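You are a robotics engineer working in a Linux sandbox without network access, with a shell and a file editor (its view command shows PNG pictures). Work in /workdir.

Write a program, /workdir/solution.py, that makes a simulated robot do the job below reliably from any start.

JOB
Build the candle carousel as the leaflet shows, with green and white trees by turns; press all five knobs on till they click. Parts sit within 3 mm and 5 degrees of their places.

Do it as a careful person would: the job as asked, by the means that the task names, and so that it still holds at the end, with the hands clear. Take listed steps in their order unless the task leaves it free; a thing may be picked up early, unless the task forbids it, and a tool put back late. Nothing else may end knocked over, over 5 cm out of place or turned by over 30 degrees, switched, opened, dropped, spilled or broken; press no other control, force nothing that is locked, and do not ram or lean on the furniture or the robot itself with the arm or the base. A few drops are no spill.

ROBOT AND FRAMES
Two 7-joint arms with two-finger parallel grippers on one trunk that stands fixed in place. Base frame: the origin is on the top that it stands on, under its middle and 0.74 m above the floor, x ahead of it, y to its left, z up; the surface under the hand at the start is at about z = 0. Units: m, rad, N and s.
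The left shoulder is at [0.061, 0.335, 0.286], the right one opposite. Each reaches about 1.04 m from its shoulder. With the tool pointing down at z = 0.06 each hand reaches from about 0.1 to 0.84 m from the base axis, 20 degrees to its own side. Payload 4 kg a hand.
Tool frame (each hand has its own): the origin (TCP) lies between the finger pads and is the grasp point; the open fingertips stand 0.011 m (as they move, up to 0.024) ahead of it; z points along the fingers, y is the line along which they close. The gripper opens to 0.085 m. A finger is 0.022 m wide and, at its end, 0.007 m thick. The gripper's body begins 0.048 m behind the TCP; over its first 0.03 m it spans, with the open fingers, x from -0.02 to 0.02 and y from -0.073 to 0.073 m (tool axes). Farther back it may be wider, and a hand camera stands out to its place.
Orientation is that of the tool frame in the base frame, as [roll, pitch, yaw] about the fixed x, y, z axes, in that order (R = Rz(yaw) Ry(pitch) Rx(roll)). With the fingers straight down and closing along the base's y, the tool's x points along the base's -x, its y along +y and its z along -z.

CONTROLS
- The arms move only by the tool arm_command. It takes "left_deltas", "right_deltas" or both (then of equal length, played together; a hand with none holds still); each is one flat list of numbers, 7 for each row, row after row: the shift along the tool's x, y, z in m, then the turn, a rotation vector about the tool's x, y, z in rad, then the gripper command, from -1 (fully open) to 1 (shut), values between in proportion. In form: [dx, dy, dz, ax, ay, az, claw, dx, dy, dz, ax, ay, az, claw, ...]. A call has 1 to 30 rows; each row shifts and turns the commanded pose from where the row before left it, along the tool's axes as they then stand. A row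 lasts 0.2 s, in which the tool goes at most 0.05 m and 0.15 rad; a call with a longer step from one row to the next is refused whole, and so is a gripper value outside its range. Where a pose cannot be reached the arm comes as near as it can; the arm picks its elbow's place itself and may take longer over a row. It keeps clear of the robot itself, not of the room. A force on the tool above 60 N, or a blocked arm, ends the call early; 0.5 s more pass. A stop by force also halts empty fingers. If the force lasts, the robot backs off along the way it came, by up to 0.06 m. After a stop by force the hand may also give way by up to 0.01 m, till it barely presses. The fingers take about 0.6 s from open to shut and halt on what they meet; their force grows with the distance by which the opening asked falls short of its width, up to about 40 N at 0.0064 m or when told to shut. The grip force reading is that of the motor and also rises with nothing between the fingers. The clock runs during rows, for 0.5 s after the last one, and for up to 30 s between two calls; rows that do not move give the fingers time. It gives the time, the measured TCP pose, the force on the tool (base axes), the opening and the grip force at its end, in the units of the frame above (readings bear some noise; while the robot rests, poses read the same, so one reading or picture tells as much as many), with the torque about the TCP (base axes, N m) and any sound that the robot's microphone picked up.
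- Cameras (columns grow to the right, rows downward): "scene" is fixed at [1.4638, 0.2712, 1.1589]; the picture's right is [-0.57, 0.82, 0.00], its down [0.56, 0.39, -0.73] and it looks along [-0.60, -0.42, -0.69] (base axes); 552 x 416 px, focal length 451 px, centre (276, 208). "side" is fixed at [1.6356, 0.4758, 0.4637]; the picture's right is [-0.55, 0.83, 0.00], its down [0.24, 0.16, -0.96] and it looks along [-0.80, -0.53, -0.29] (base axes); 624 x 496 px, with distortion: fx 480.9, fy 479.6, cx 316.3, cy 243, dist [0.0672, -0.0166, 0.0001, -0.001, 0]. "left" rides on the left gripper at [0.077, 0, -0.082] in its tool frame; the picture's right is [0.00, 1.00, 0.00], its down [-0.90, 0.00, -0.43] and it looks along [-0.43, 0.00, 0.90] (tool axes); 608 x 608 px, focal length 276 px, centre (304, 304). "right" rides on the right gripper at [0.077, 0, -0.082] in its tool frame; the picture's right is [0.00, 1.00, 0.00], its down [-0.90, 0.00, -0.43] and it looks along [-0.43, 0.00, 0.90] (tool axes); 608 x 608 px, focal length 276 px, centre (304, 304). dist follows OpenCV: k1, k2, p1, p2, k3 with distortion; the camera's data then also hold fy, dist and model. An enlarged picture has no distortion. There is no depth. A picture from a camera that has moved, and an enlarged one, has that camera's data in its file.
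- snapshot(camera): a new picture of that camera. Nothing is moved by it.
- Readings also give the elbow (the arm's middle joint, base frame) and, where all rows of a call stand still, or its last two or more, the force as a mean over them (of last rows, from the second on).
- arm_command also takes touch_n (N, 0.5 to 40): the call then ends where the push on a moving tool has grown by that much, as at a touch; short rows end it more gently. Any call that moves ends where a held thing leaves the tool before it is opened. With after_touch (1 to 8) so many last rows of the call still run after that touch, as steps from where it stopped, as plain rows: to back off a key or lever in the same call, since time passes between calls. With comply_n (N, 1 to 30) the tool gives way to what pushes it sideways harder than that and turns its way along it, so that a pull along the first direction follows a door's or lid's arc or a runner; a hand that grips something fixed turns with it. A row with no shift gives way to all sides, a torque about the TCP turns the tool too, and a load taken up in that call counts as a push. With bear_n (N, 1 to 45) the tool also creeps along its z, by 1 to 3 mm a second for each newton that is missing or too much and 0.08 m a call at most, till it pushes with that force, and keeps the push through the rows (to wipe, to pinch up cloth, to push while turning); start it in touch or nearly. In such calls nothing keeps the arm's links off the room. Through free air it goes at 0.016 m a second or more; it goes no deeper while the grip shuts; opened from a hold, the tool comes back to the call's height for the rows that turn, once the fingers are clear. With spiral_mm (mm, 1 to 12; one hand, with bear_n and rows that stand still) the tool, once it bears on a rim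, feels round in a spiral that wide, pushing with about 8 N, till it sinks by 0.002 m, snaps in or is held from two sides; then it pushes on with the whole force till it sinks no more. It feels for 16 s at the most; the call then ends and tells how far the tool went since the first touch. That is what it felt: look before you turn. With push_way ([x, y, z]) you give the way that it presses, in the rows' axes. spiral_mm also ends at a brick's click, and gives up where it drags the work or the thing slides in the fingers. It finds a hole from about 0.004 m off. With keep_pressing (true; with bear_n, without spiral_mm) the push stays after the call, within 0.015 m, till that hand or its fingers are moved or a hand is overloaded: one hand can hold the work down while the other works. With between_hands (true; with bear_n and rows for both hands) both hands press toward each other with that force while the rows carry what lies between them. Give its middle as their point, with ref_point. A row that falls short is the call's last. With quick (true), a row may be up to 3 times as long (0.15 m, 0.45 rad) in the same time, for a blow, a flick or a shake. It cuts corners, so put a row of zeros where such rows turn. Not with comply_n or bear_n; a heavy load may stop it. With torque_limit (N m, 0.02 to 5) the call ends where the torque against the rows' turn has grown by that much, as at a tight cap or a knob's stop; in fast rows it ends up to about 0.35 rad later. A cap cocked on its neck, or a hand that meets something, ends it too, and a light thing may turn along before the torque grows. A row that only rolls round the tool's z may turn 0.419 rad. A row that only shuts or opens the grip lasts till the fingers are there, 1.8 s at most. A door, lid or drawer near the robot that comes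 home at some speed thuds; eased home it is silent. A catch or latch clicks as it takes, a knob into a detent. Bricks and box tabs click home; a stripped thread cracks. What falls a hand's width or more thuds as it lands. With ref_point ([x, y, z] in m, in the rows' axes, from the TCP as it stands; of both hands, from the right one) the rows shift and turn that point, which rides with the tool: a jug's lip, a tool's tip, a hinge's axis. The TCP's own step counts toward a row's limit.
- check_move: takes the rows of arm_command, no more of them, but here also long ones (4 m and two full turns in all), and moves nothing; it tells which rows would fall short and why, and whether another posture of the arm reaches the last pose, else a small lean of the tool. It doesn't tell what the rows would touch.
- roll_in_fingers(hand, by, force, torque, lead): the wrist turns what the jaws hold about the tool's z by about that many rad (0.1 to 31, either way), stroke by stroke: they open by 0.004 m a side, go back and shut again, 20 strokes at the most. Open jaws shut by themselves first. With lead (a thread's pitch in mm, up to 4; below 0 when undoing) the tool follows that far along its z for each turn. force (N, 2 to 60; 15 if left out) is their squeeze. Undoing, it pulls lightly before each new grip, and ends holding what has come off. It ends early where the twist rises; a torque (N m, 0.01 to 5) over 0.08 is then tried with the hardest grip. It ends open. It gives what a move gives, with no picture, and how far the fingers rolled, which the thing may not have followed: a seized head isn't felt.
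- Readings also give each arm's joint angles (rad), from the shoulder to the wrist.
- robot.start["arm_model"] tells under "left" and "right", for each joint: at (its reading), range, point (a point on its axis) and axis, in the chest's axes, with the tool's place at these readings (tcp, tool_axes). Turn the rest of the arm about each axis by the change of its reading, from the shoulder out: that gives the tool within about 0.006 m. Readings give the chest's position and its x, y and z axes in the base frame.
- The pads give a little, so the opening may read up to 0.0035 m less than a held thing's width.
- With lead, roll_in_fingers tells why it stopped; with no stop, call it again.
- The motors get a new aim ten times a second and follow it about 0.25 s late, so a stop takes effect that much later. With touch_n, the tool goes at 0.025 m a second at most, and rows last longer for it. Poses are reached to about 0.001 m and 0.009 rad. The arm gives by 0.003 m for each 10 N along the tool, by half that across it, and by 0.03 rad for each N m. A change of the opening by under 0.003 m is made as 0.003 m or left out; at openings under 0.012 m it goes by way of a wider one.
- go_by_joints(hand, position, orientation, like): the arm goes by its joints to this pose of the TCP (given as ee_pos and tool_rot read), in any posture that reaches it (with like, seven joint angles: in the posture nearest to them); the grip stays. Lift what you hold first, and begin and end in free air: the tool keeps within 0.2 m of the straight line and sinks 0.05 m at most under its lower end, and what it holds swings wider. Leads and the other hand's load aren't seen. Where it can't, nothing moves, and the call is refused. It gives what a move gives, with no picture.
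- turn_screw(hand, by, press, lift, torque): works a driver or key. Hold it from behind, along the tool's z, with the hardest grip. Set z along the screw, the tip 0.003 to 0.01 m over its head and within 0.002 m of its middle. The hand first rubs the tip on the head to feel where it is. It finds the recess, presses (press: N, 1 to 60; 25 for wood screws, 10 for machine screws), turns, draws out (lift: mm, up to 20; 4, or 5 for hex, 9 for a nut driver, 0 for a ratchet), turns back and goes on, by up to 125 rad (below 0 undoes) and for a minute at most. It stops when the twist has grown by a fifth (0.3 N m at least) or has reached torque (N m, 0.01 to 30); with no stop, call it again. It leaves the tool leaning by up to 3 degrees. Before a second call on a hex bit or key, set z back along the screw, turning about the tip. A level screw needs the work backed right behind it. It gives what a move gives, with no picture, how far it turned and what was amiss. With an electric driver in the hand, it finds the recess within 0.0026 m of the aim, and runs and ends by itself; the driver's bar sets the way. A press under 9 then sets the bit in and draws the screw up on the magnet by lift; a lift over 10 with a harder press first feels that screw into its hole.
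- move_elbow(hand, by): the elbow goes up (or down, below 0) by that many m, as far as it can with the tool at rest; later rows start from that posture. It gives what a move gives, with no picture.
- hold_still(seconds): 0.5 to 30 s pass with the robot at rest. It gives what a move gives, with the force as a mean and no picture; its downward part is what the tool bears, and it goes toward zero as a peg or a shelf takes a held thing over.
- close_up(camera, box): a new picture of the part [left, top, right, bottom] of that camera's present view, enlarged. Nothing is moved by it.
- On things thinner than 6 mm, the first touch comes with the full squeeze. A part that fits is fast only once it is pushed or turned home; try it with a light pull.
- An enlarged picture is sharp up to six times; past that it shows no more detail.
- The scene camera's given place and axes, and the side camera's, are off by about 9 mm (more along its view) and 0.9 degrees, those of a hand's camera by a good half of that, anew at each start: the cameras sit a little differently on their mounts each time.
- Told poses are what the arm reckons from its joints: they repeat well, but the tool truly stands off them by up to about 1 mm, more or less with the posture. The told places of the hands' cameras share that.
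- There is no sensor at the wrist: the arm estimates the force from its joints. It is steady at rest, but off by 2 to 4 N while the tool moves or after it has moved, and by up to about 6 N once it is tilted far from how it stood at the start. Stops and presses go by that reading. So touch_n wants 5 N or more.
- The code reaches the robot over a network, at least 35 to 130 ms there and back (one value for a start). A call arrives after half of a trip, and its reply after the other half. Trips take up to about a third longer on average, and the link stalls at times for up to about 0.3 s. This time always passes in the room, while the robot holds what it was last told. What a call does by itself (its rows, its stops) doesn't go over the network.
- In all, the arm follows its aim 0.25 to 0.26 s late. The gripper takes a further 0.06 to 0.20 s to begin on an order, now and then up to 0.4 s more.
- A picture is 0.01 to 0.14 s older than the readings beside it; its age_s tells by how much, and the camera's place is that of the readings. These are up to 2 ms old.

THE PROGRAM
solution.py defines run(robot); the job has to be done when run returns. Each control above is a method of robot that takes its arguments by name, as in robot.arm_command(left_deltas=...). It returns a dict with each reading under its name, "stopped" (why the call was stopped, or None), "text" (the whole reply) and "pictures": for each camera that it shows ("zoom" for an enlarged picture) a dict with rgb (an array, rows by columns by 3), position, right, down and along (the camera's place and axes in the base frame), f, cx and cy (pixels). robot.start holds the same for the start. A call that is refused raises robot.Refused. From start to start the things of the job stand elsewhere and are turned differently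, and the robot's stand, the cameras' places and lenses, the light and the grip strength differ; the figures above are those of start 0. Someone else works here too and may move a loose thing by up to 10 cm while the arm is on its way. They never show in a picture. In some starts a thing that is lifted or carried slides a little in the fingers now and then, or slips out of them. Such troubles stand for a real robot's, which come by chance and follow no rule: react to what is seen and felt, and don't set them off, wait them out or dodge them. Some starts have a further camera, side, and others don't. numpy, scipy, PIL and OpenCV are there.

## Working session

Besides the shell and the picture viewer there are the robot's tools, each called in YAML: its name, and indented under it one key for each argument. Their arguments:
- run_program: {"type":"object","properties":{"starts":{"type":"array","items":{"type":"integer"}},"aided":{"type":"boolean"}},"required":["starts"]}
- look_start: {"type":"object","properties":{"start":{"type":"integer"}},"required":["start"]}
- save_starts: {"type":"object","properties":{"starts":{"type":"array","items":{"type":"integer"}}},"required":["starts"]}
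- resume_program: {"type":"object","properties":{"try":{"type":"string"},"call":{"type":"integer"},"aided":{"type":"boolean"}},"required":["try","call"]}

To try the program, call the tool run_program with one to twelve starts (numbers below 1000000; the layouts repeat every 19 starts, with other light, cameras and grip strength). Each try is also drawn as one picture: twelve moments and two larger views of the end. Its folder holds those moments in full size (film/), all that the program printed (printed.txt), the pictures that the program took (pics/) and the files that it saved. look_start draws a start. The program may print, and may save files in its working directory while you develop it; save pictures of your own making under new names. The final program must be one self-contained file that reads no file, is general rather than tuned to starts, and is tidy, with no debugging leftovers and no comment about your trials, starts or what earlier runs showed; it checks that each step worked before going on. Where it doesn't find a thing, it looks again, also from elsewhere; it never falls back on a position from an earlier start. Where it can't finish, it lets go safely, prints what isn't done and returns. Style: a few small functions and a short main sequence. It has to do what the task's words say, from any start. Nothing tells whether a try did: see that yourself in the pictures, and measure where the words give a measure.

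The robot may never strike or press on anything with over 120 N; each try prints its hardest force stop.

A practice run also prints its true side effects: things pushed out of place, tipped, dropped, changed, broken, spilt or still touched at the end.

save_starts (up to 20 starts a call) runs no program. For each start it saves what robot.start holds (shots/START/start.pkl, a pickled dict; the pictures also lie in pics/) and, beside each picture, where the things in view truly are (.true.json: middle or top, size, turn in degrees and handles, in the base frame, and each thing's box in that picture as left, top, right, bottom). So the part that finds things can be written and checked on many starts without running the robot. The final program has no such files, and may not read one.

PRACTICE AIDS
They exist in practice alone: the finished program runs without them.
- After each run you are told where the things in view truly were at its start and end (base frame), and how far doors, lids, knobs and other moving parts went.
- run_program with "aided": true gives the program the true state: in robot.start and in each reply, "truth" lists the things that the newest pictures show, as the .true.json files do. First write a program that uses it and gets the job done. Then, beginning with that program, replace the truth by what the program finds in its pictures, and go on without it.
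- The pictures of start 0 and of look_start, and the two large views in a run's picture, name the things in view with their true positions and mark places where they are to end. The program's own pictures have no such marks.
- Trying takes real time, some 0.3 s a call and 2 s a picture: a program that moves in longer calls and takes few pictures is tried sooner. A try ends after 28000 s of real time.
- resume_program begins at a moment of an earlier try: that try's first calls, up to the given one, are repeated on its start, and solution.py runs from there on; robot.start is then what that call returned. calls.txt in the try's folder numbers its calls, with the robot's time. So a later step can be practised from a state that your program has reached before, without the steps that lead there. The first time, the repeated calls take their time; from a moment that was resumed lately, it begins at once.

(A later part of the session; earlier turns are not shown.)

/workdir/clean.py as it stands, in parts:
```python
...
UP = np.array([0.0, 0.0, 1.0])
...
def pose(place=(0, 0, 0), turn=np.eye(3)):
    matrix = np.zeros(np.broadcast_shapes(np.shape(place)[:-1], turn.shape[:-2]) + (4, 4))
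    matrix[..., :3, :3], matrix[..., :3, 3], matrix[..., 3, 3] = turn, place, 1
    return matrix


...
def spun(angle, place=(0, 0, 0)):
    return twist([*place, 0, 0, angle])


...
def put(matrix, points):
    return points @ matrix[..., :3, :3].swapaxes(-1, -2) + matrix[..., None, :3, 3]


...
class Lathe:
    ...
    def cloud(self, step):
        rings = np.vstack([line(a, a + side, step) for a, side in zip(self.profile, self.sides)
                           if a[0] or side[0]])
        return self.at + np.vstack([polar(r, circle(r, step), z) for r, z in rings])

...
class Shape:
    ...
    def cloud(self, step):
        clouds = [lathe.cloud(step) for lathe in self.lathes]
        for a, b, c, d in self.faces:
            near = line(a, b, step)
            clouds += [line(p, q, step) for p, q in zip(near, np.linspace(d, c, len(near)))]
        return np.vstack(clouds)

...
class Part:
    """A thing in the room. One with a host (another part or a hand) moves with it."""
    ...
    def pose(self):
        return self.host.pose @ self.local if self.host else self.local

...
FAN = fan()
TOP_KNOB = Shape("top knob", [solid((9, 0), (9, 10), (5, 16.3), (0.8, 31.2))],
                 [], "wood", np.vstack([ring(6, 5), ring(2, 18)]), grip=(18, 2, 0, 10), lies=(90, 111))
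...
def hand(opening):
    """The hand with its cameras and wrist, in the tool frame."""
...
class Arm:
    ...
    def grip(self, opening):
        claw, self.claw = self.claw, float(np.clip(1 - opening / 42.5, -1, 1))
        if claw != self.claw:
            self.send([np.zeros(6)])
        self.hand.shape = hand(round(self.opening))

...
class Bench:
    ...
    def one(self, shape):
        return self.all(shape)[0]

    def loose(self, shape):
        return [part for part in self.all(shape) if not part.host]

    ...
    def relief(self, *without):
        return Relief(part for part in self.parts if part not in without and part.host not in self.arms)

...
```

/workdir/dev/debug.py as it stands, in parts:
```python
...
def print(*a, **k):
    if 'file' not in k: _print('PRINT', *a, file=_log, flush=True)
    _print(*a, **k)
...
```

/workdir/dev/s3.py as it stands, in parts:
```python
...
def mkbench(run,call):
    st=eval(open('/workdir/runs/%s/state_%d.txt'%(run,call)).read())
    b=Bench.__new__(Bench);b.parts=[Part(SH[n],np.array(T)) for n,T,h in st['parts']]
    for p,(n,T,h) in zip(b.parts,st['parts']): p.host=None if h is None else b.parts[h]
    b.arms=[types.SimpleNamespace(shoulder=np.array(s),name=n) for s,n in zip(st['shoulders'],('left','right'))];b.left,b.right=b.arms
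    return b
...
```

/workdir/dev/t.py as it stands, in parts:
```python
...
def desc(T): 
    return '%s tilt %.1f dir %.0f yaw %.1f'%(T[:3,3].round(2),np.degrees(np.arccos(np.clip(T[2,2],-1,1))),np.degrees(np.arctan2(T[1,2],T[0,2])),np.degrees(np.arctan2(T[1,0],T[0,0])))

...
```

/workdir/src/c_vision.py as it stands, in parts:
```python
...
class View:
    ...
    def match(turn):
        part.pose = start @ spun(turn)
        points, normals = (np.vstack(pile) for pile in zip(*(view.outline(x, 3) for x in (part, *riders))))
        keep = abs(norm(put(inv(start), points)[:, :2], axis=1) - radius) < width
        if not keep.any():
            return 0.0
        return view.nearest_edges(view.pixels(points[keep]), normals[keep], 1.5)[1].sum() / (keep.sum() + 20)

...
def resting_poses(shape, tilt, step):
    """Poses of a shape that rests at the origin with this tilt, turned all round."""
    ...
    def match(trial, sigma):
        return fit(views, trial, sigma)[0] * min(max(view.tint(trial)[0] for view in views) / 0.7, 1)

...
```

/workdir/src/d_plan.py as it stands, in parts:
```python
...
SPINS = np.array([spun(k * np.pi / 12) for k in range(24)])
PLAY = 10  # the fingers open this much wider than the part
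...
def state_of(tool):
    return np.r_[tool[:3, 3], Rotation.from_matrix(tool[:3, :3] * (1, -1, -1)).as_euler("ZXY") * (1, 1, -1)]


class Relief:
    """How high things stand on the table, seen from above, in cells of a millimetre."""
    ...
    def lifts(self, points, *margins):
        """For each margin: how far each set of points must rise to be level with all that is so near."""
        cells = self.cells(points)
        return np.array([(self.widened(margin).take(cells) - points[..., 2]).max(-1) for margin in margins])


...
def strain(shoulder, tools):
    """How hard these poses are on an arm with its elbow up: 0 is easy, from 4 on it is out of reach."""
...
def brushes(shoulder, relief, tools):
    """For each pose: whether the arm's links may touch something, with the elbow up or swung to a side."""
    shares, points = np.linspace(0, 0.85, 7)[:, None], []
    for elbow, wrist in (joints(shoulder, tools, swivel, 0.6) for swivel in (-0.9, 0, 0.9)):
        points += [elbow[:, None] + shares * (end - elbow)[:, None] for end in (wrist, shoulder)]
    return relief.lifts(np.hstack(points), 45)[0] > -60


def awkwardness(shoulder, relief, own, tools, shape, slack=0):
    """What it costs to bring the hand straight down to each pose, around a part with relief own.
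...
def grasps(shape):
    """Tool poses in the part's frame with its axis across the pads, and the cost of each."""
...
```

```bash
cd /workdir/dev; cat > s14.py <<'EOF'
from s3 import *
run='026_start104'
b=mkbench(run,565);part=b.loose(TOP_KNOB)[0];goal=b.one(FAN).pose@pose(24.6*UP);R=b.relief(part)
there=Relief([Part(TOP_KNOB,goal)]);sh=b.left.shoulder
def why(R,own,tools,shape):
    st=strain(sh,tools);pts=put(tools,hand(shape.grip[0]+PLAY).cloud(7))
    return st,own.lifts(pts,2)[0],R.lifts(pts,3)[0],brushes(sh,R,tools),tools[:,2,0],tools[:,2,2],tools[:,2,1]
print('goal feasible')
ok=[]
for c,g in grasps(TOP_KNOB):
    a=awkwardness(sh,R,there,goal@SPINS@g,TOP_KNOB)
    tl=round(np.degrees(np.arctan2(g[0,2],-g[2,2])))
    if a.min()<np.inf and abs(tl)>60: ok.append((c,g,a.min(),tl))
part.pose=pose([640,352.6,6])@spun(np.radians(-67))@resting_poses(TOP_KNOB,111.8,5)[0];print(desc(part.pose));here=Relief([part])
for c,g,a,tl in ok:
    tools=part.pose@SPINS@g;w=why(R,here,tools,TOP_KNOB);k=np.argmin(abs(tools[:,2,1])+(tools[:,2,2]>0)*9)
    print(tl,g[:3,3].round(1),'c %.1f leave %.1f'%(c,a),'| pick',np.degrees(state_of(tools[k])[3:]).round(),'strain %.1f own %.1f rel %.1f br %d'%tuple(x[k] for x in w[:4]))
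EOF
python3 s14.py; cd ..; ./lg 026 110 "DONE candle" 1000 220 | grep -n "SLIP\|slipped" | head
```

```text
goal feasible
[634.34 365.93  18.33] tilt 111.8 dir -67 yaw 113.0
65 [-9.1  0.  18.1] c 5.8 leave 5.0 | pick [-67.   0. -47.] strain 1.0 own 5.1 rel 11.2 br 1
65 [-15.1   0.   22.1] c 6.2 leave 0.8 | pick [-67.   0. -47.] strain 1.3 own 1.0 rel 7.1 br 1
70 [-16.8   0.   20.5] c 6.3 leave 0.9 | pick [-67.   0. -42.] strain 0.4 own -1.1 rel 5.0 br 1
75 [-18.3   0.   18.8] c 6.4 leave 1.1 | pick [-67.   0. -37.] strain 0.0 own -2.6 rel 3.5 br 1
65 [-18.1   0.   22.1] c 6.6 leave 0.8 | pick [-67.   0. -47.] strain 1.3 own -1.8 rel 4.3 br 1
80 [-19.7   0.   17. ] c 6.6 leave 1.3 | pick [-67.   0. -32.] strain 0.0 own -4.1 rel 1.9 br 0
85 [-20.9   0.   15. ] c 6.7 leave 2.3 | pick [-67.   0. -27.] strain 0.0 own -5.8 rel 0.3 br 0
75 [-15.3   0.   18.8] c 6.8 leave 1.1 | pick [-67.   0. -37.] strain 0.0 own 0.2 rel 6.3 br 1
80 [-16.7   0.   17. ] c 6.8 leave 1.3 | pick [-67.   0. -32.] strain 0.0 own -1.4 rel 4.7 br 0
70 [-13.8   0.   20.5] c 6.8 leave 1.0 | pick [-67.   0. -42.] strain 0.4 own 1.7 rel 7.8 br 1
85 [-17.9   0.   15. ] c 6.8 leave 2.2 | pick [-67.   0. -27.] strain 0.0 own -3.0 rel 3.0 br 0
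65 [-12.1   0.   22.1] c 6.9 leave 0.8 | pick [-67.   0. -47.] strain 1.2 own 3.8 rel 9.9 br 1
85 [-14.9   0.   15. ] c 6.9 leave 2.1 | pick [-67.   0. -27.] strain 0.0 own -0.2 rel 5.8 br 0
90 [-22.   0.  13.] c 6.9 leave 3.1 | pick [-67.   0. -22.] strain 0.0 own -7.6 rel -1.5 br 0
90 [-16.   0.  13.] c 6.9 leave 3.2 | pick [-67.   0. -22.] strain 0.0 own -2.0 rel 4.1 br 0
90 [-19.   0.  13.] c 6.9 leave 3.2 | pick [-67.   0. -22.] strain 0.0 own -4.8 rel 1.3 br 0
80 [-13.7   0.   17. ] c 7.0 leave 1.3 | pick [-67.   0. -32.] strain 0.0 own 1.4 rel 7.5 br 0
75 [-12.3   0.   18.8] c 7.1 leave 1.1 | pick [-67.   0. -37.] strain 0.0 own 3.0 rel 9.1 br 1
70 [-19.8   0.   20.5] c 7.1 leave 0.9 | pick [-67.   0. -42.] strain 0.4 own -3.9 rel 2.2 br 1
70 [-10.8   0.   20.5] c 7.4 leave 1.0 | pick [-67.   0. -42.] strain 0.4 own 4.5 rel 10.6 br 1
75 [-18.3   0.   21.8] c 8.0 leave 1.0 | pick [-67.   0. -37.] strain 0.0 own -1.4 rel 4.6 br 1
85 [-20.9   0.   18. ] c 8.1 leave 2.3 | pick [-67.   0. -27.] strain 0.0 own -4.7 rel 1.4 br 0
80 [-19.7   0.   20. ] c 8.2 leave 1.3 | pick [-67.   0. -32.] strain 0.0 own -3.0 rel 3.0 br 0
90 [-16.   0.  16.] c 8.2 leave 3.1 | pick [-67.   0. -22.] strain 0.0 own -0.9 rel 5.2 br 0
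90 [-19.   0.  16.] c 8.2 leave 3.1 | pick [-67.   0. -22.] strain 0.0 own -3.7 rel 2.4 br 0
90 [-22.   0.  16.] c 8.2 leave 3.1 | pick [-67.   0. -22.] strain 0.0 own -6.4 rel -0.4 br 0
85 [-17.9   0.   18. ] c 8.4 leave 2.2 | pick [-67.   0. -27.] strain 0.0 own -1.9 rel 4.2 br 0
85 [-14.9   0.   18. ] c 8.5 leave 2.1 | pick [-67.   0. -27.] strain 0.0 own 0.9 rel 6.9 br 0
```

```bash
cd /workdir; for s in 100 101 102 103 105 106 107 108 109 111; do echo "== $s"; ./lg 026 $s "DONE fan" 2000 260 | grep -E "by lower|held|by bear|SLIP" | tail -5 | sed -E "s/stopped in row [0-9]+ \((left|right) hand\): //; s/; cmd.*(heard)/ \1/; s/; cmd.*//; s/ ez [0-9]*//; s/\{'touch_n': /T/" | cut -c1-170; done
```

```text
== 100
 held v125 top knob m 0.58 tint 1.00 [619.3 -19.3 197.1] tilt 0.2 dir 59 yaw -13 moved [-0.1 -0.1 0.2] 
 held v126 top knob m 0.60 tint 1.00 [618.3 -20.6 196.6] tilt 0.4 dir 17 yaw -8.6 moved [-0.1 -0.2 -0.2] 
 held v127 top knob m 0.62 tint 1.00 [618.3 -20.8 197.6] tilt 0.3 dir -132 yaw -13.7 moved [0 0 0.1] 
 l t1604 12 T6} [624.9 1.6 181] [-104.2 0.4 89.7] err [0.6 -0.5 2.2] F [1.3 -1.2 5.1] w 17.7 by lower
 l t1619 12 T18} [617.3 -23.6 220] [-32.5 0 0.3] err [0.8 -0.4 21.8] F [2.3 2 0.9] w 0 touch heard': 'snap'} by bear
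== 101
 held v097 top knob m 0.62 tint 1.00 [623.6 25.8 196.4] tilt 0.1 dir 38 yaw -104.4 moved [-0.1 -0.1 0.1] 
 held v098 top knob m 0.66 tint 1.00 [622.8 24.4 197.2] tilt 0.3 dir 90 yaw -97 moved [0 -0.2 -0.3] 
 l t1233 12 T6} [626.5 46.3 181.3] [-98.6 0.2 89.8] err [0.2 -0.2 3] F [-2.3 -3.1 3.8] w 17.7 by lower
 l t1250 12 T18} [622.1 20.2 221.6] [-28.6 0.2 0.4] err [1 -0.8 23.4] F [-1.8 -1.8 3.8] w 0 touch
 l t1258 15 T28} [622.5 19.8 220] [-28.8 0.1 0.4] err [1.4 -1.2 31.8] F [-1.1 -2 2.9] w 0 touch heard': 'snap'} by bear
== 102
 l t1290 5 T6} [593.2 443.4 34] [110.4 0.6 -18.6] err [-0.7 -0.3 -0.2] F [1.4 1.4 1.5] w 27.9 by lower
 held v106 top knob m 0.48 tint 1.00 [539.1 67.5 197.4] tilt 0.3 dir -54 yaw -105 moved [-0.2 0 0.1] 
 l t1319 13 T6} [545 86.4 180.3] [-104.3 0.1 90.6] err [0.9 -1.4 2.1] F [1.8 -0.7 1.6] w 17.6 touch
 l t1334 12 T18} [537.8 62.9 220.4] [-29.3 0 0.5] err [0.9 -0.6 22.2] F [2.1 2.3 1.2] w 0 touch heard': 'snap'} by bear
== 103
 l t1325 5 T6} [644.9 395.8 33.9] [77.6 0.3 -18.9] err [0.7 -0.9 -0.2] F [-1.3 0.7 2] w 27.9 by lower
 held v106 top knob m 0.50 tint 1.00 [593 6.5 197.2] tilt 0.5 dir 64 yaw -108.4 moved [0.2 -0.3 0.1] 
 l t1355 12 T6} [599.2 25.9 180.6] [-107.5 0.1 89.7] err [0.4 -0.5 2.9] F [-0.6 -0.6 7.9] w 17.6 by lower
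 l t1371 12 T18} [591.6 1.4 220.2] [-31.7 0.2 0.2] err [0.8 -1.2 22] F [-1.4 0.4 0.5] w 0 touch heard': 'snap'} by bear
== 105
 l t1082 12 T6} [585.5 387.1 35.2] [111.5 -0.1 1.1] err [0.3 -0.7 0.4] F [0.9 0.6 0.6] w 17.7 by lower
 l t1118 5 T6} [590.5 375.6 34] [-70.4 -0.7 -19.3] err [0.2 -0.3 0] F [0.6 -0.4 -1.3] w 28.6 by lower
 held v092 top knob m 0.66 tint 1.00 [539.4 0.2 196] tilt 0.4 dir -2 yaw 74.9 moved [-0.2 -0.1 -0.2] 
 l t1138 12 T6} [545 20.5 181.1] [-105.4 0.3 89.6] err [0 -0.2 2.1] F [1.9 -0.1 4.9] w 17.7 by lower
 l t1156 12 T18} [537.6 -3.6 220.3] [-35.3 0.2 0.2] err [0.8 0.2 22.1] F [0.2 0.5 0.2] w 0 touch heard': 'snap'} by bear
== 106
 l t1338 12 T6} [604.6 325.8 36.3] [-68.7 -0.3 -15.9] err [0.7 -0.7 0.1] F [1.1 1.4 -0.5] w 17.5 by lower
 l t1373 5 T6} [607.1 320.8 34] [-70.7 -1.1 -18.3] err [0.2 -0.7 0.1] F [1.2 0.1 -0.7] w 28.1 by lower
 held v107 top knob m 0.58 tint 1.00 [606.1 23.5 196.9] tilt 0.7 dir 160 yaw -6.9 moved [0 -0.2 0.3] 
 l t1393 12 T6} [608.8 44.4 181.3] [-95.3 -0.7 89.7] err [0.5 -0.8 2.5] F [-0.1 0.5 4.5] w 17.5 by lower
 l t1409 12 T18} [605.4 19.1 220.3] [-29.9 0.4 0.6] err [1.1 -0.7 22.1] F [0.3 0.9 0.8] w 0 touch heard': 'snap'} by bear
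== 107
 held v134 top knob m 0.61 tint 1.00 [523.1 24.3 196.7] tilt 0.7 dir 45 yaw -41.7 moved [0 -0.2 0.1] 
 held v135 top knob m 0.68 tint 1.00 [522.3 24.1 196.7] tilt 0.2 dir 65 yaw -34.2 moved [-0.1 -0.1 -0.1] 
 held v136 top knob m 0.62 tint 1.00 [522.5 24.3 197.6] tilt 0.3 dir -37 yaw -41.3 moved [-0.1 -0.1 -0.1] 
 l t1642 12 T6} [531.7 43.1 181.3] [-116.9 1.1 89.1] err [-0.5 -0.6 2.1] F [1.1 -1.1 4.7] w 17.6 touch
 l t1657 12 T18} [521.4 20.3 219.9] [-34.1 0 0.3] err [1 -0.5 21.7] F [1.8 1 1.3] w 0 touch heard': 'snap'} by bear
== 108
 held v085 top knob m 0.71 tint 1.00 [602 -25 196.3] tilt 1.5 dir -57 yaw -44.5 moved [0 0 -0.1] 
 l t1081 12 T6} [599.9 -24.2 193.8] [-44.6 -0.2 6.2] err [-0.3 -0.1 1.9] F [0.8 0.9 3.5] w 17.5 touch
 l t1091 12 T18} [601.1 -29 221.6] [-33.9 -0.1 0.4] err [1.3 -0.4 23.4] F [0.4 2.3 2.8] w 0 touch
 l t1099 15 T28} [602.9 -31 221.6] [-33.9 0.2 1.6] err [3.1 -2.4 33.4] F [-0.1 1.2 3.8] w 0 touch
 l t1107 18 T40} [603.6 -32 220.7] [-33.8 0.2 2.2] err [3.8 -3.4 44.5] F [-0.1 1.4 3.9] w 0 touch heard': 'snap'} by bear
== 109
 l t1107 12 T6} [606.8 453 34.2] [111.5 0 5.8] err [-0.7 0.1 0.6] F [0.8 0.4 -0.3] w 17.5 by lower
 l t1141 5 T6} [611.4 442.3 34] [-67.8 -0.1 -18.6] err [0.3 -0.1 -0.2] F [0 2.3 1.1] w 28.5 by lower
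 held v093 top knob m 0.57 tint 1.00 [550.2 59.5 197.5] tilt 0.8 dir 38 yaw 74.7 moved [0.1 -0.3 0.1] 
 l t1160 12 T6} [555.5 80.3 180.8] [-105.2 0.8 89.5] err [0.5 -0.3 2.1] F [-0.7 4 2.5] w 17.5 by lower
 l t1176 12 T18} [549.1 55.8 220.5] [-29.4 0.2 0.3] err [1.3 -0.3 22.3] F [0.1 0.9 -0.8] w 0 touch heard': 'snap'} by bear
== 111
 l t1367 6 T6} [617.5 502.8 33.9] [58.2 -0.4 -17.1] err [0 0.1 -0.4] F [0.8 -0.1 1.6] w 28.1 by lower
 held v101 top knob m 0.62 tint 1.00 [566.1 133.8 196.5] tilt 0.2 dir -22 yaw -94.3 moved [0 0 -0.1] 
 l t1394 12 T6} [567.8 154.4 180.9] [-94 0.3 90] err [-0.1 -0.7 2.3] F [4.7 -0.1 3.8] w 17.5 by lower
 l t1410 12 T18} [565.7 128.6 220.1] [-21.8 0.1 0.2] err [0.7 -1.5 21.9] F [1.9 -0.9 1] w 0 touch heard': 'snap'} by bear
```

```bash
cd /workdir; grep -n "slipped" runs/026_start110/log.txt; n=$(grep -n "slipped" runs/026_start110/log.txt | head -1 | cut -d: -f1); sed -n "$((n-14)),$((n+50))p" runs/026_start110/log.txt | sed 's/moved \[0.0, 0.0, 0.0\]//; s/ q \[[^]]*\]//; s/-0\.0\b/0/g; s/\.0\b//g; s/, / /g; s/  */ /g' | grep -v "by follow\|by fly\|by grip" | cut -c1-180
```

```text
434:PRINT the candle slipped out of the fingers
 refit v051 pillar m 0.50 tint 1.00 [657.9 18.5 17.6] tilt 0 dir -134 yaw -33.4 moved [0.4 0.5 0] 
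DONE pillar call 299 
CHOOSE candle goal [615 54 15.1] tilt 0 dir -133 yaw 86.6 ('right' '[731.7 -215.8 6] tilt 0 dir -151 yaw 0' 'grasp' '[730.9 -218.7 38.8] [-105 0 0]') 1.4s
 r t617 1 [655.4 17.3 119.4] [26.4 0.2 10.2] err [-0.1 0.1 -0.1] F [0.7 -0.5 -1.2] w 48.4 ez 531 by reach_around
v052 right by reach_around zoom 3.2 real 1099 MB 356
 locate v052 candle m 0.75 tint 1.00 [731.3 -215.8 5.9] tilt 0 dir -3 yaw 0.5 moved [-0.4 0 0] 
 r t626 3 [730.9 -217.8 45.7] [-104.8 0 0] err [0.3 0.9 -0.1] F [-0.6 -1 -1] w 48.4 ez 439 by reach_around
 r t628 5 {'touch_n': 6} [730.4 -218.2 38.6] [-104.3 0 0] err [-0.2 0.5 -0.2] F [-0.6 -2.3 -1.3] w 48.4 ez 437 by lower
 r t630 1 [731.1 -219.3 38.7] [-104.3 0 0] err [0.7 -1.1 0.1] F [-1.1 -1.8 -1.5] w 37.6 ez 436 by reach_around
 SLIP at [528.3 -53.8 165.2] [11.1 -0.1 0] stopped in row 27 (right hand): the held thing left the tool; the commanded pose is now the measured one
PRINT the candle slipped out of the fingers
 l t653 1 [494.7 303.2 463.2] [-90 0 20] err [0 0 -0.1] F [-1.5 0.4 -1.1] w 85.1 ez 679 by look_from
v053 left by look_from zoom 1 real 1145 MB 356
 search 5.7s v053 leaflet m 0.48 tint 0.81 [419.4 -16 0] tilt 0 dir -6 yaw -2.7 
 search 1.2s v053 large tray m 0.65 tint 1.00 [629 255.6 0] tilt 0 dir -78 yaw -0.1 
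 search 0.6s v053 small tray m 0.12 tint 0.49 [639.9 266.7 0] tilt 0 dir -115 yaw 0 
 r t672 1 [492.6 -242.7 470.3] [97.2 0.2 19.9] err [-0.4 -0.5 -0.8] F [-1.5 0 -2.4] w 85.1 ez 681 by look_from
v054 right by look_from zoom 1 real 1177 MB 356
 search 4.0s v054 leaflet m 0.51 tint 0.83 [428 -14.7 0] tilt 0 dir -7 yaw -2.5 
 search 0.6s v054 large tray m 0.07 tint 0.46 [645.1 -320.6 0] tilt 0 dir 8 yaw -2.4 
 search 0.5s v054 small tray m 0.66 tint 1.00 [630.4 -314.9 0] tilt 0 dir 130 yaw -0.1 
v055 right by look_from zoom 2.1 real 1194 MB 356
 refit v055 base m 0.62 tint 0.00 [610 -23.9 0] tilt 0 dir -132 yaw 86.7 moved [-0.4 -0.1 0] 
 turn v055 -0.3 [610 -23.9 0] tilt 0 dir -132 yaw 86.4 
 refit v055 base m 0.62 tint 0.00 [610 -23.9 0] tilt 0 dir -131 yaw 86.7 moved [0 0 0] 
v056 left by look_from zoom 2.1 real 1218 MB 356
 locate v056 large tray m 0.61 tint 1.00 [630.2 254.4 0.1] tilt 0 dir 146 yaw 0 moved [1.2 -1.2 0.1] 
 search 1.4s v056 roof m 0.78 tint 1.00 [554.2 326.3 6] tilt 0 dir 82 yaw 0 
 search 0.3s v056 fan m 0.76 tint 1.00 [690.2 209.5 6.1] tilt 0 dir 131 yaw 44.9 
 search 1.8s v056 top knob m 0.60 tint 1.00 [712.9 322.6 18.1] tilt 111 dir 77 yaw -103.5 
v057 right by look_from zoom 2.1 real 1239 MB 356
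 locate v057 small tray m 0.34 tint 1.00 [632.3 -314.7 0] tilt 0 dir 98 yaw 0 moved [1.9 0.2 0] 
 search 0.1s v057 candle m 0.64 tint 1.00 [731.3 -416.2 6] tilt 0 dir 135 yaw 0 
 search 0.0s v057 candle m 0.63 tint 1.00 [731.4 -282.5 6] tilt 0 dir -157 yaw 0 
```

```bash
cd /workdir; grep -n "^v0[5-9]" runs/026_start110/log.txt | cut -d' ' -f1-6 | tr '\n' ';' | sed 's/ by / /g' | cut -c1-1500; cat dev/ov.py; cd dev; python3 ov.py 2 0.8 026.110/v055- 026.110/v054-
```

```text
410:v050 right sight zoom 2.8;418:v051 right confirm zoom 1.9;427:v052 right reach_around zoom 3.2;442:v053 left look_from zoom 1.0;453:v054 right look_from zoom 1.0;460:v055 right look_from zoom 2.1;470:v056 left look_from zoom 2.1;481:v057 right look_from zoom 2.1;494:v058 right look_from zoom 2.1;499:v059 right look_from zoom 4.1;503:v060 right look_from zoom 4.0;507:v061 right look_from zoom 4.1;514:v062 right look_from zoom 2.1;522:v063 left look_from zoom 2.1;530:v064 right look_from zoom 2.1;535:v065 right look_from zoom 2.1;543:v066 left look_from zoom 2.1;551:v067 right look_from zoom 2.1;556:v068 right look_from zoom 2.1;564:v069 left look_from zoom 2.1;572:v070 right look_from zoom 2.1;580:v071 left look_from zoom 2.1;585:v072 left look_from zoom 2.1;593:v073 right look_from zoom 2.1;598:v074 right look_from zoom 2.1;606:v075 left look_from zoom 2.1;614:v076 right look_from zoom 2.1;622:v077 right reach_around zoom 3.1;631:v078 right sight zoom 2.3;639:v079 right confirm zoom 2.2;648:v080 right reach_around zoom 3.1;657:v081 right sight zoom 2.3;665:v082 right confirm zoom 2.2;674:v083 right reach_around zoom 3.1;682:v084 right sight zoom 2.3;690:v085 right confirm zoom 2.2;702:v086 left look_from zoom 1.0;713:v087 right look_from zoom 1.0;720:v088 right look_from zoom 2.1;730:v089 left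 look_from zoom 2.1;741:v090 right look_from zoom 2.1;751:v091 right look_from zoom 2.1;759:v092 left look_from zoom 2.1;767:v093 right look_from zoom 2.1;772:v094 right look_from zo
from t import *
# usage: ov.py cols scale tags...   draws the recorded fits
ims=[]
for t in sys.argv[3:]:
    v=runview(t.rstrip('-'));ps=[Part(SH[n],T) for n,B,T,m in v.d['fits']]
    names={p.shape.name for p in ps}
    v.screens=[s for s in v.screens if not any(s.shape is p.shape and norm(s.middle-p.middle)<15 for p in ps)]
    im=draw(v,[] if t[-1]=='-' else ps);cv2.putText(im,t,(5,15),0,.5,(255,255,0),1);ims.append(im)
show(ims,int(sys.argv[1]),float(sys.argv[2]))
```

View /workdir/pics/m.png

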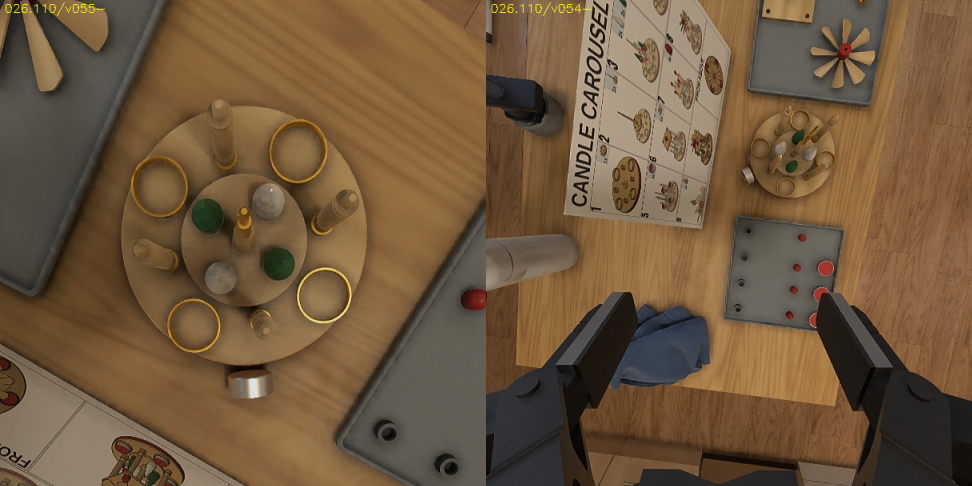

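```bash
cd /workdir; n=$(grep -n "slipped" runs/026_start100/log.txt | head -1 | cut -d: -f1); sed -n "$((n-10)),$((n))p" runs/026_start100/log.txt | sed 's/moved \[0.0, 0.0, 0.0\]//; s/ q \[[^]]*\]//; s/-0\.0\b/0/g; s/\.0\b//g; s/, / /g; s/  */ /g' | cut -c1-200; python3 - <<'EOF'
import glob,re,collections
rows=[]
for f in sorted(glob.glob('/workdir/runs/02*/log.txt')):
    cur=[]
    for l in open(f):
        m=re.match(r'\s+POSE \d+s v\d+ (.*?) m ([\d.]+) tint ([\d.]+)',l)
        if m: cur.append(m.groups())
        elif cur:
            rows.append((f[14:26],cur[0][0],float(cur[0][1]),[float(c[2]) for c in cur]));cur=[]
print(len(rows))
for r in rows:
    if r[2]<.4 or sum(r[3])/len(r[3])<.8: print(*r)
EOF
```

```text
 l t1397 30 [642.4 287.5 80.6] [-68.3 5.4 -21.8] err [-0.4 -0.2 0.2] F [2.6 3.8 -1] w 28.4 ez 486 by follow
 l t1397 1 [648.4 282.9 70.3] [-70.5 5.3 -22.6] err [0.4 0 -0.3] F [1.3 2.4 -0.5] w 28.4 ez 476 by follow
 l t1399 5 [647.5 282.7 50.8] [-70.5 5.3 -22.6] err [-0.9 -0.4 0.3] F [2.4 2.3 -0.7] w 28.4 ez 468 by fly
v111 left by reach_around zoom 3.4 real 2483 MB 411
 locate v111 top knob m 0.56 tint 1.00 [643.9 299 17.7] tilt 108.8 dir -68 yaw 24.8 moved [-0.4 -0.4 -1] 
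 l t1400 3 [647.7 284.3 42.3] [-70.2 5.7 -18.5] err [0 0.6 -0.3] F [1.9 1.6 0.7] w 28.4 ez 474 by reach_around
 l t1402 5 {'touch_n': 6} [647.9 283.1 35.7] [-70.1 5.7 -19] err [0.2 -0.6 0.1] F [2.2 1.8 -0.5] w 28.4 ez 470 by lower
 l t1403 1 [648.5 283.1 36.6] [-69.7 5.8 -19.1] err [0.6 0 0.9] F [3 2 2] w 17.1 ez 470 by reach_around
 l t1404 1 [648.1 283.4 49.8] [-69.6 5.7 -18.9] err [-0.4 0.3 -0.8] F [2.6 1.1 -1.1] w 17.1 ez 477 by follow
 SLIP at [649.5 233.6 50.5] [-69.4 0.1 -21.3] stopped in row 4 (left hand): the held thing left the tool; the commanded pose is now the measured one
PRINT the top knob slipped out of the fingers
181
020_start7/l roof 0.82 [1.0, 0.0, 1.0]
020_start7/l top knob 0.22 [1.0, 1.0, 1.0]
021_start10/ white tree 0.07 [0.81, 0.94, 0.03]
021_start10/ white tree 0.39 [1.0, 1.0, 1.0]
021_start10/ white tree 0.1 [0.66, 0.26, 0.28]
021_start10/ white tree 0.08 [0.62, 0.18, 0.0]
021_start10/ white tree 0.1 [0.69, 0.25, 0.28]
021_start12/ turntable 0.31 [1.0, 1.0, 1.0]
021_start12/ knob 0.0 [0.0, 0.0, 0.0]
021_start12/ knob 0.02 [0.07, 0.0, 0.0]
021_start12/ knob 0.0 [0.0, 0.0, 0.0]
021_start12/ knob 0.04 [0.14, 0.0, 0.0]
021_start12/ knob 0.02 [0.1, 0.0, 0.0]
021_start12/ knob 0.0 [0.0, 0.0, 0.0]
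021_start12/ knob 0.04 [0.17, 0.0, 0.0]
021_start12/ knob 0.02 [0.14, 0.0, 0.0]
021_start12/ knob 0.0 [0.0, 0.0, 0.0]
021_start12/ knob 0.04 [0.15, 0.0, 0.0]
021_start12/ knob 0.0 [0.0, 0.0, 0.0]
021_start12/ knob 0.0 [0.0, 0.0, 0.0]
021_start12/ knob 0.04 [0.14, 0.0, 0.0]
021_start16/ knob 0.61 [0.75, 0.58, 0.75]
021_start16/ knob 0.59 [0.62, 0.6, 0.69]
021_start16/ knob 0.55 [0.62, 0.63, 0.75]
021_start16/ knob 0.54 [0.69, 0.6, 0.75]
021_start16/ knob 0.63 [0.75, 0.62, 0.81]
021_start5/l white tree 0.12 [0.81, 0.03, 0.16]
021_start5/l white tree 0.18 [0.64, 0.58, 0.83]
021_start5/l white tree 0.0 [0.0, 0.03, 0.0]
021_start5/l pillar 0.38 [1.0, 1.0, 1.0]
022_start22/ roof 0.74 [1.0, 0.0, 1.0]
022_start25/ roof 0.78 [1.0, 0.0, 1.0]
022_start30/ turntable 0.18 [1.0, 1.0, 1.0]
025_start31/ roof 0.81 [1.0, 0.0, 1.0]
025_start35/ knob 0.21 [0.43, 0.6, 0.21]
026_start103 turntable 0.15 [0.81, 0.81, 0.81]
026_start103 turntable 0.28 [1.0, 1.0, 1.0]
026_start103 turntable 0.37 [1.0, 1.0, 1.0]
026_start110 candle 0.03 [0.0, 0.0, 0.25]
```

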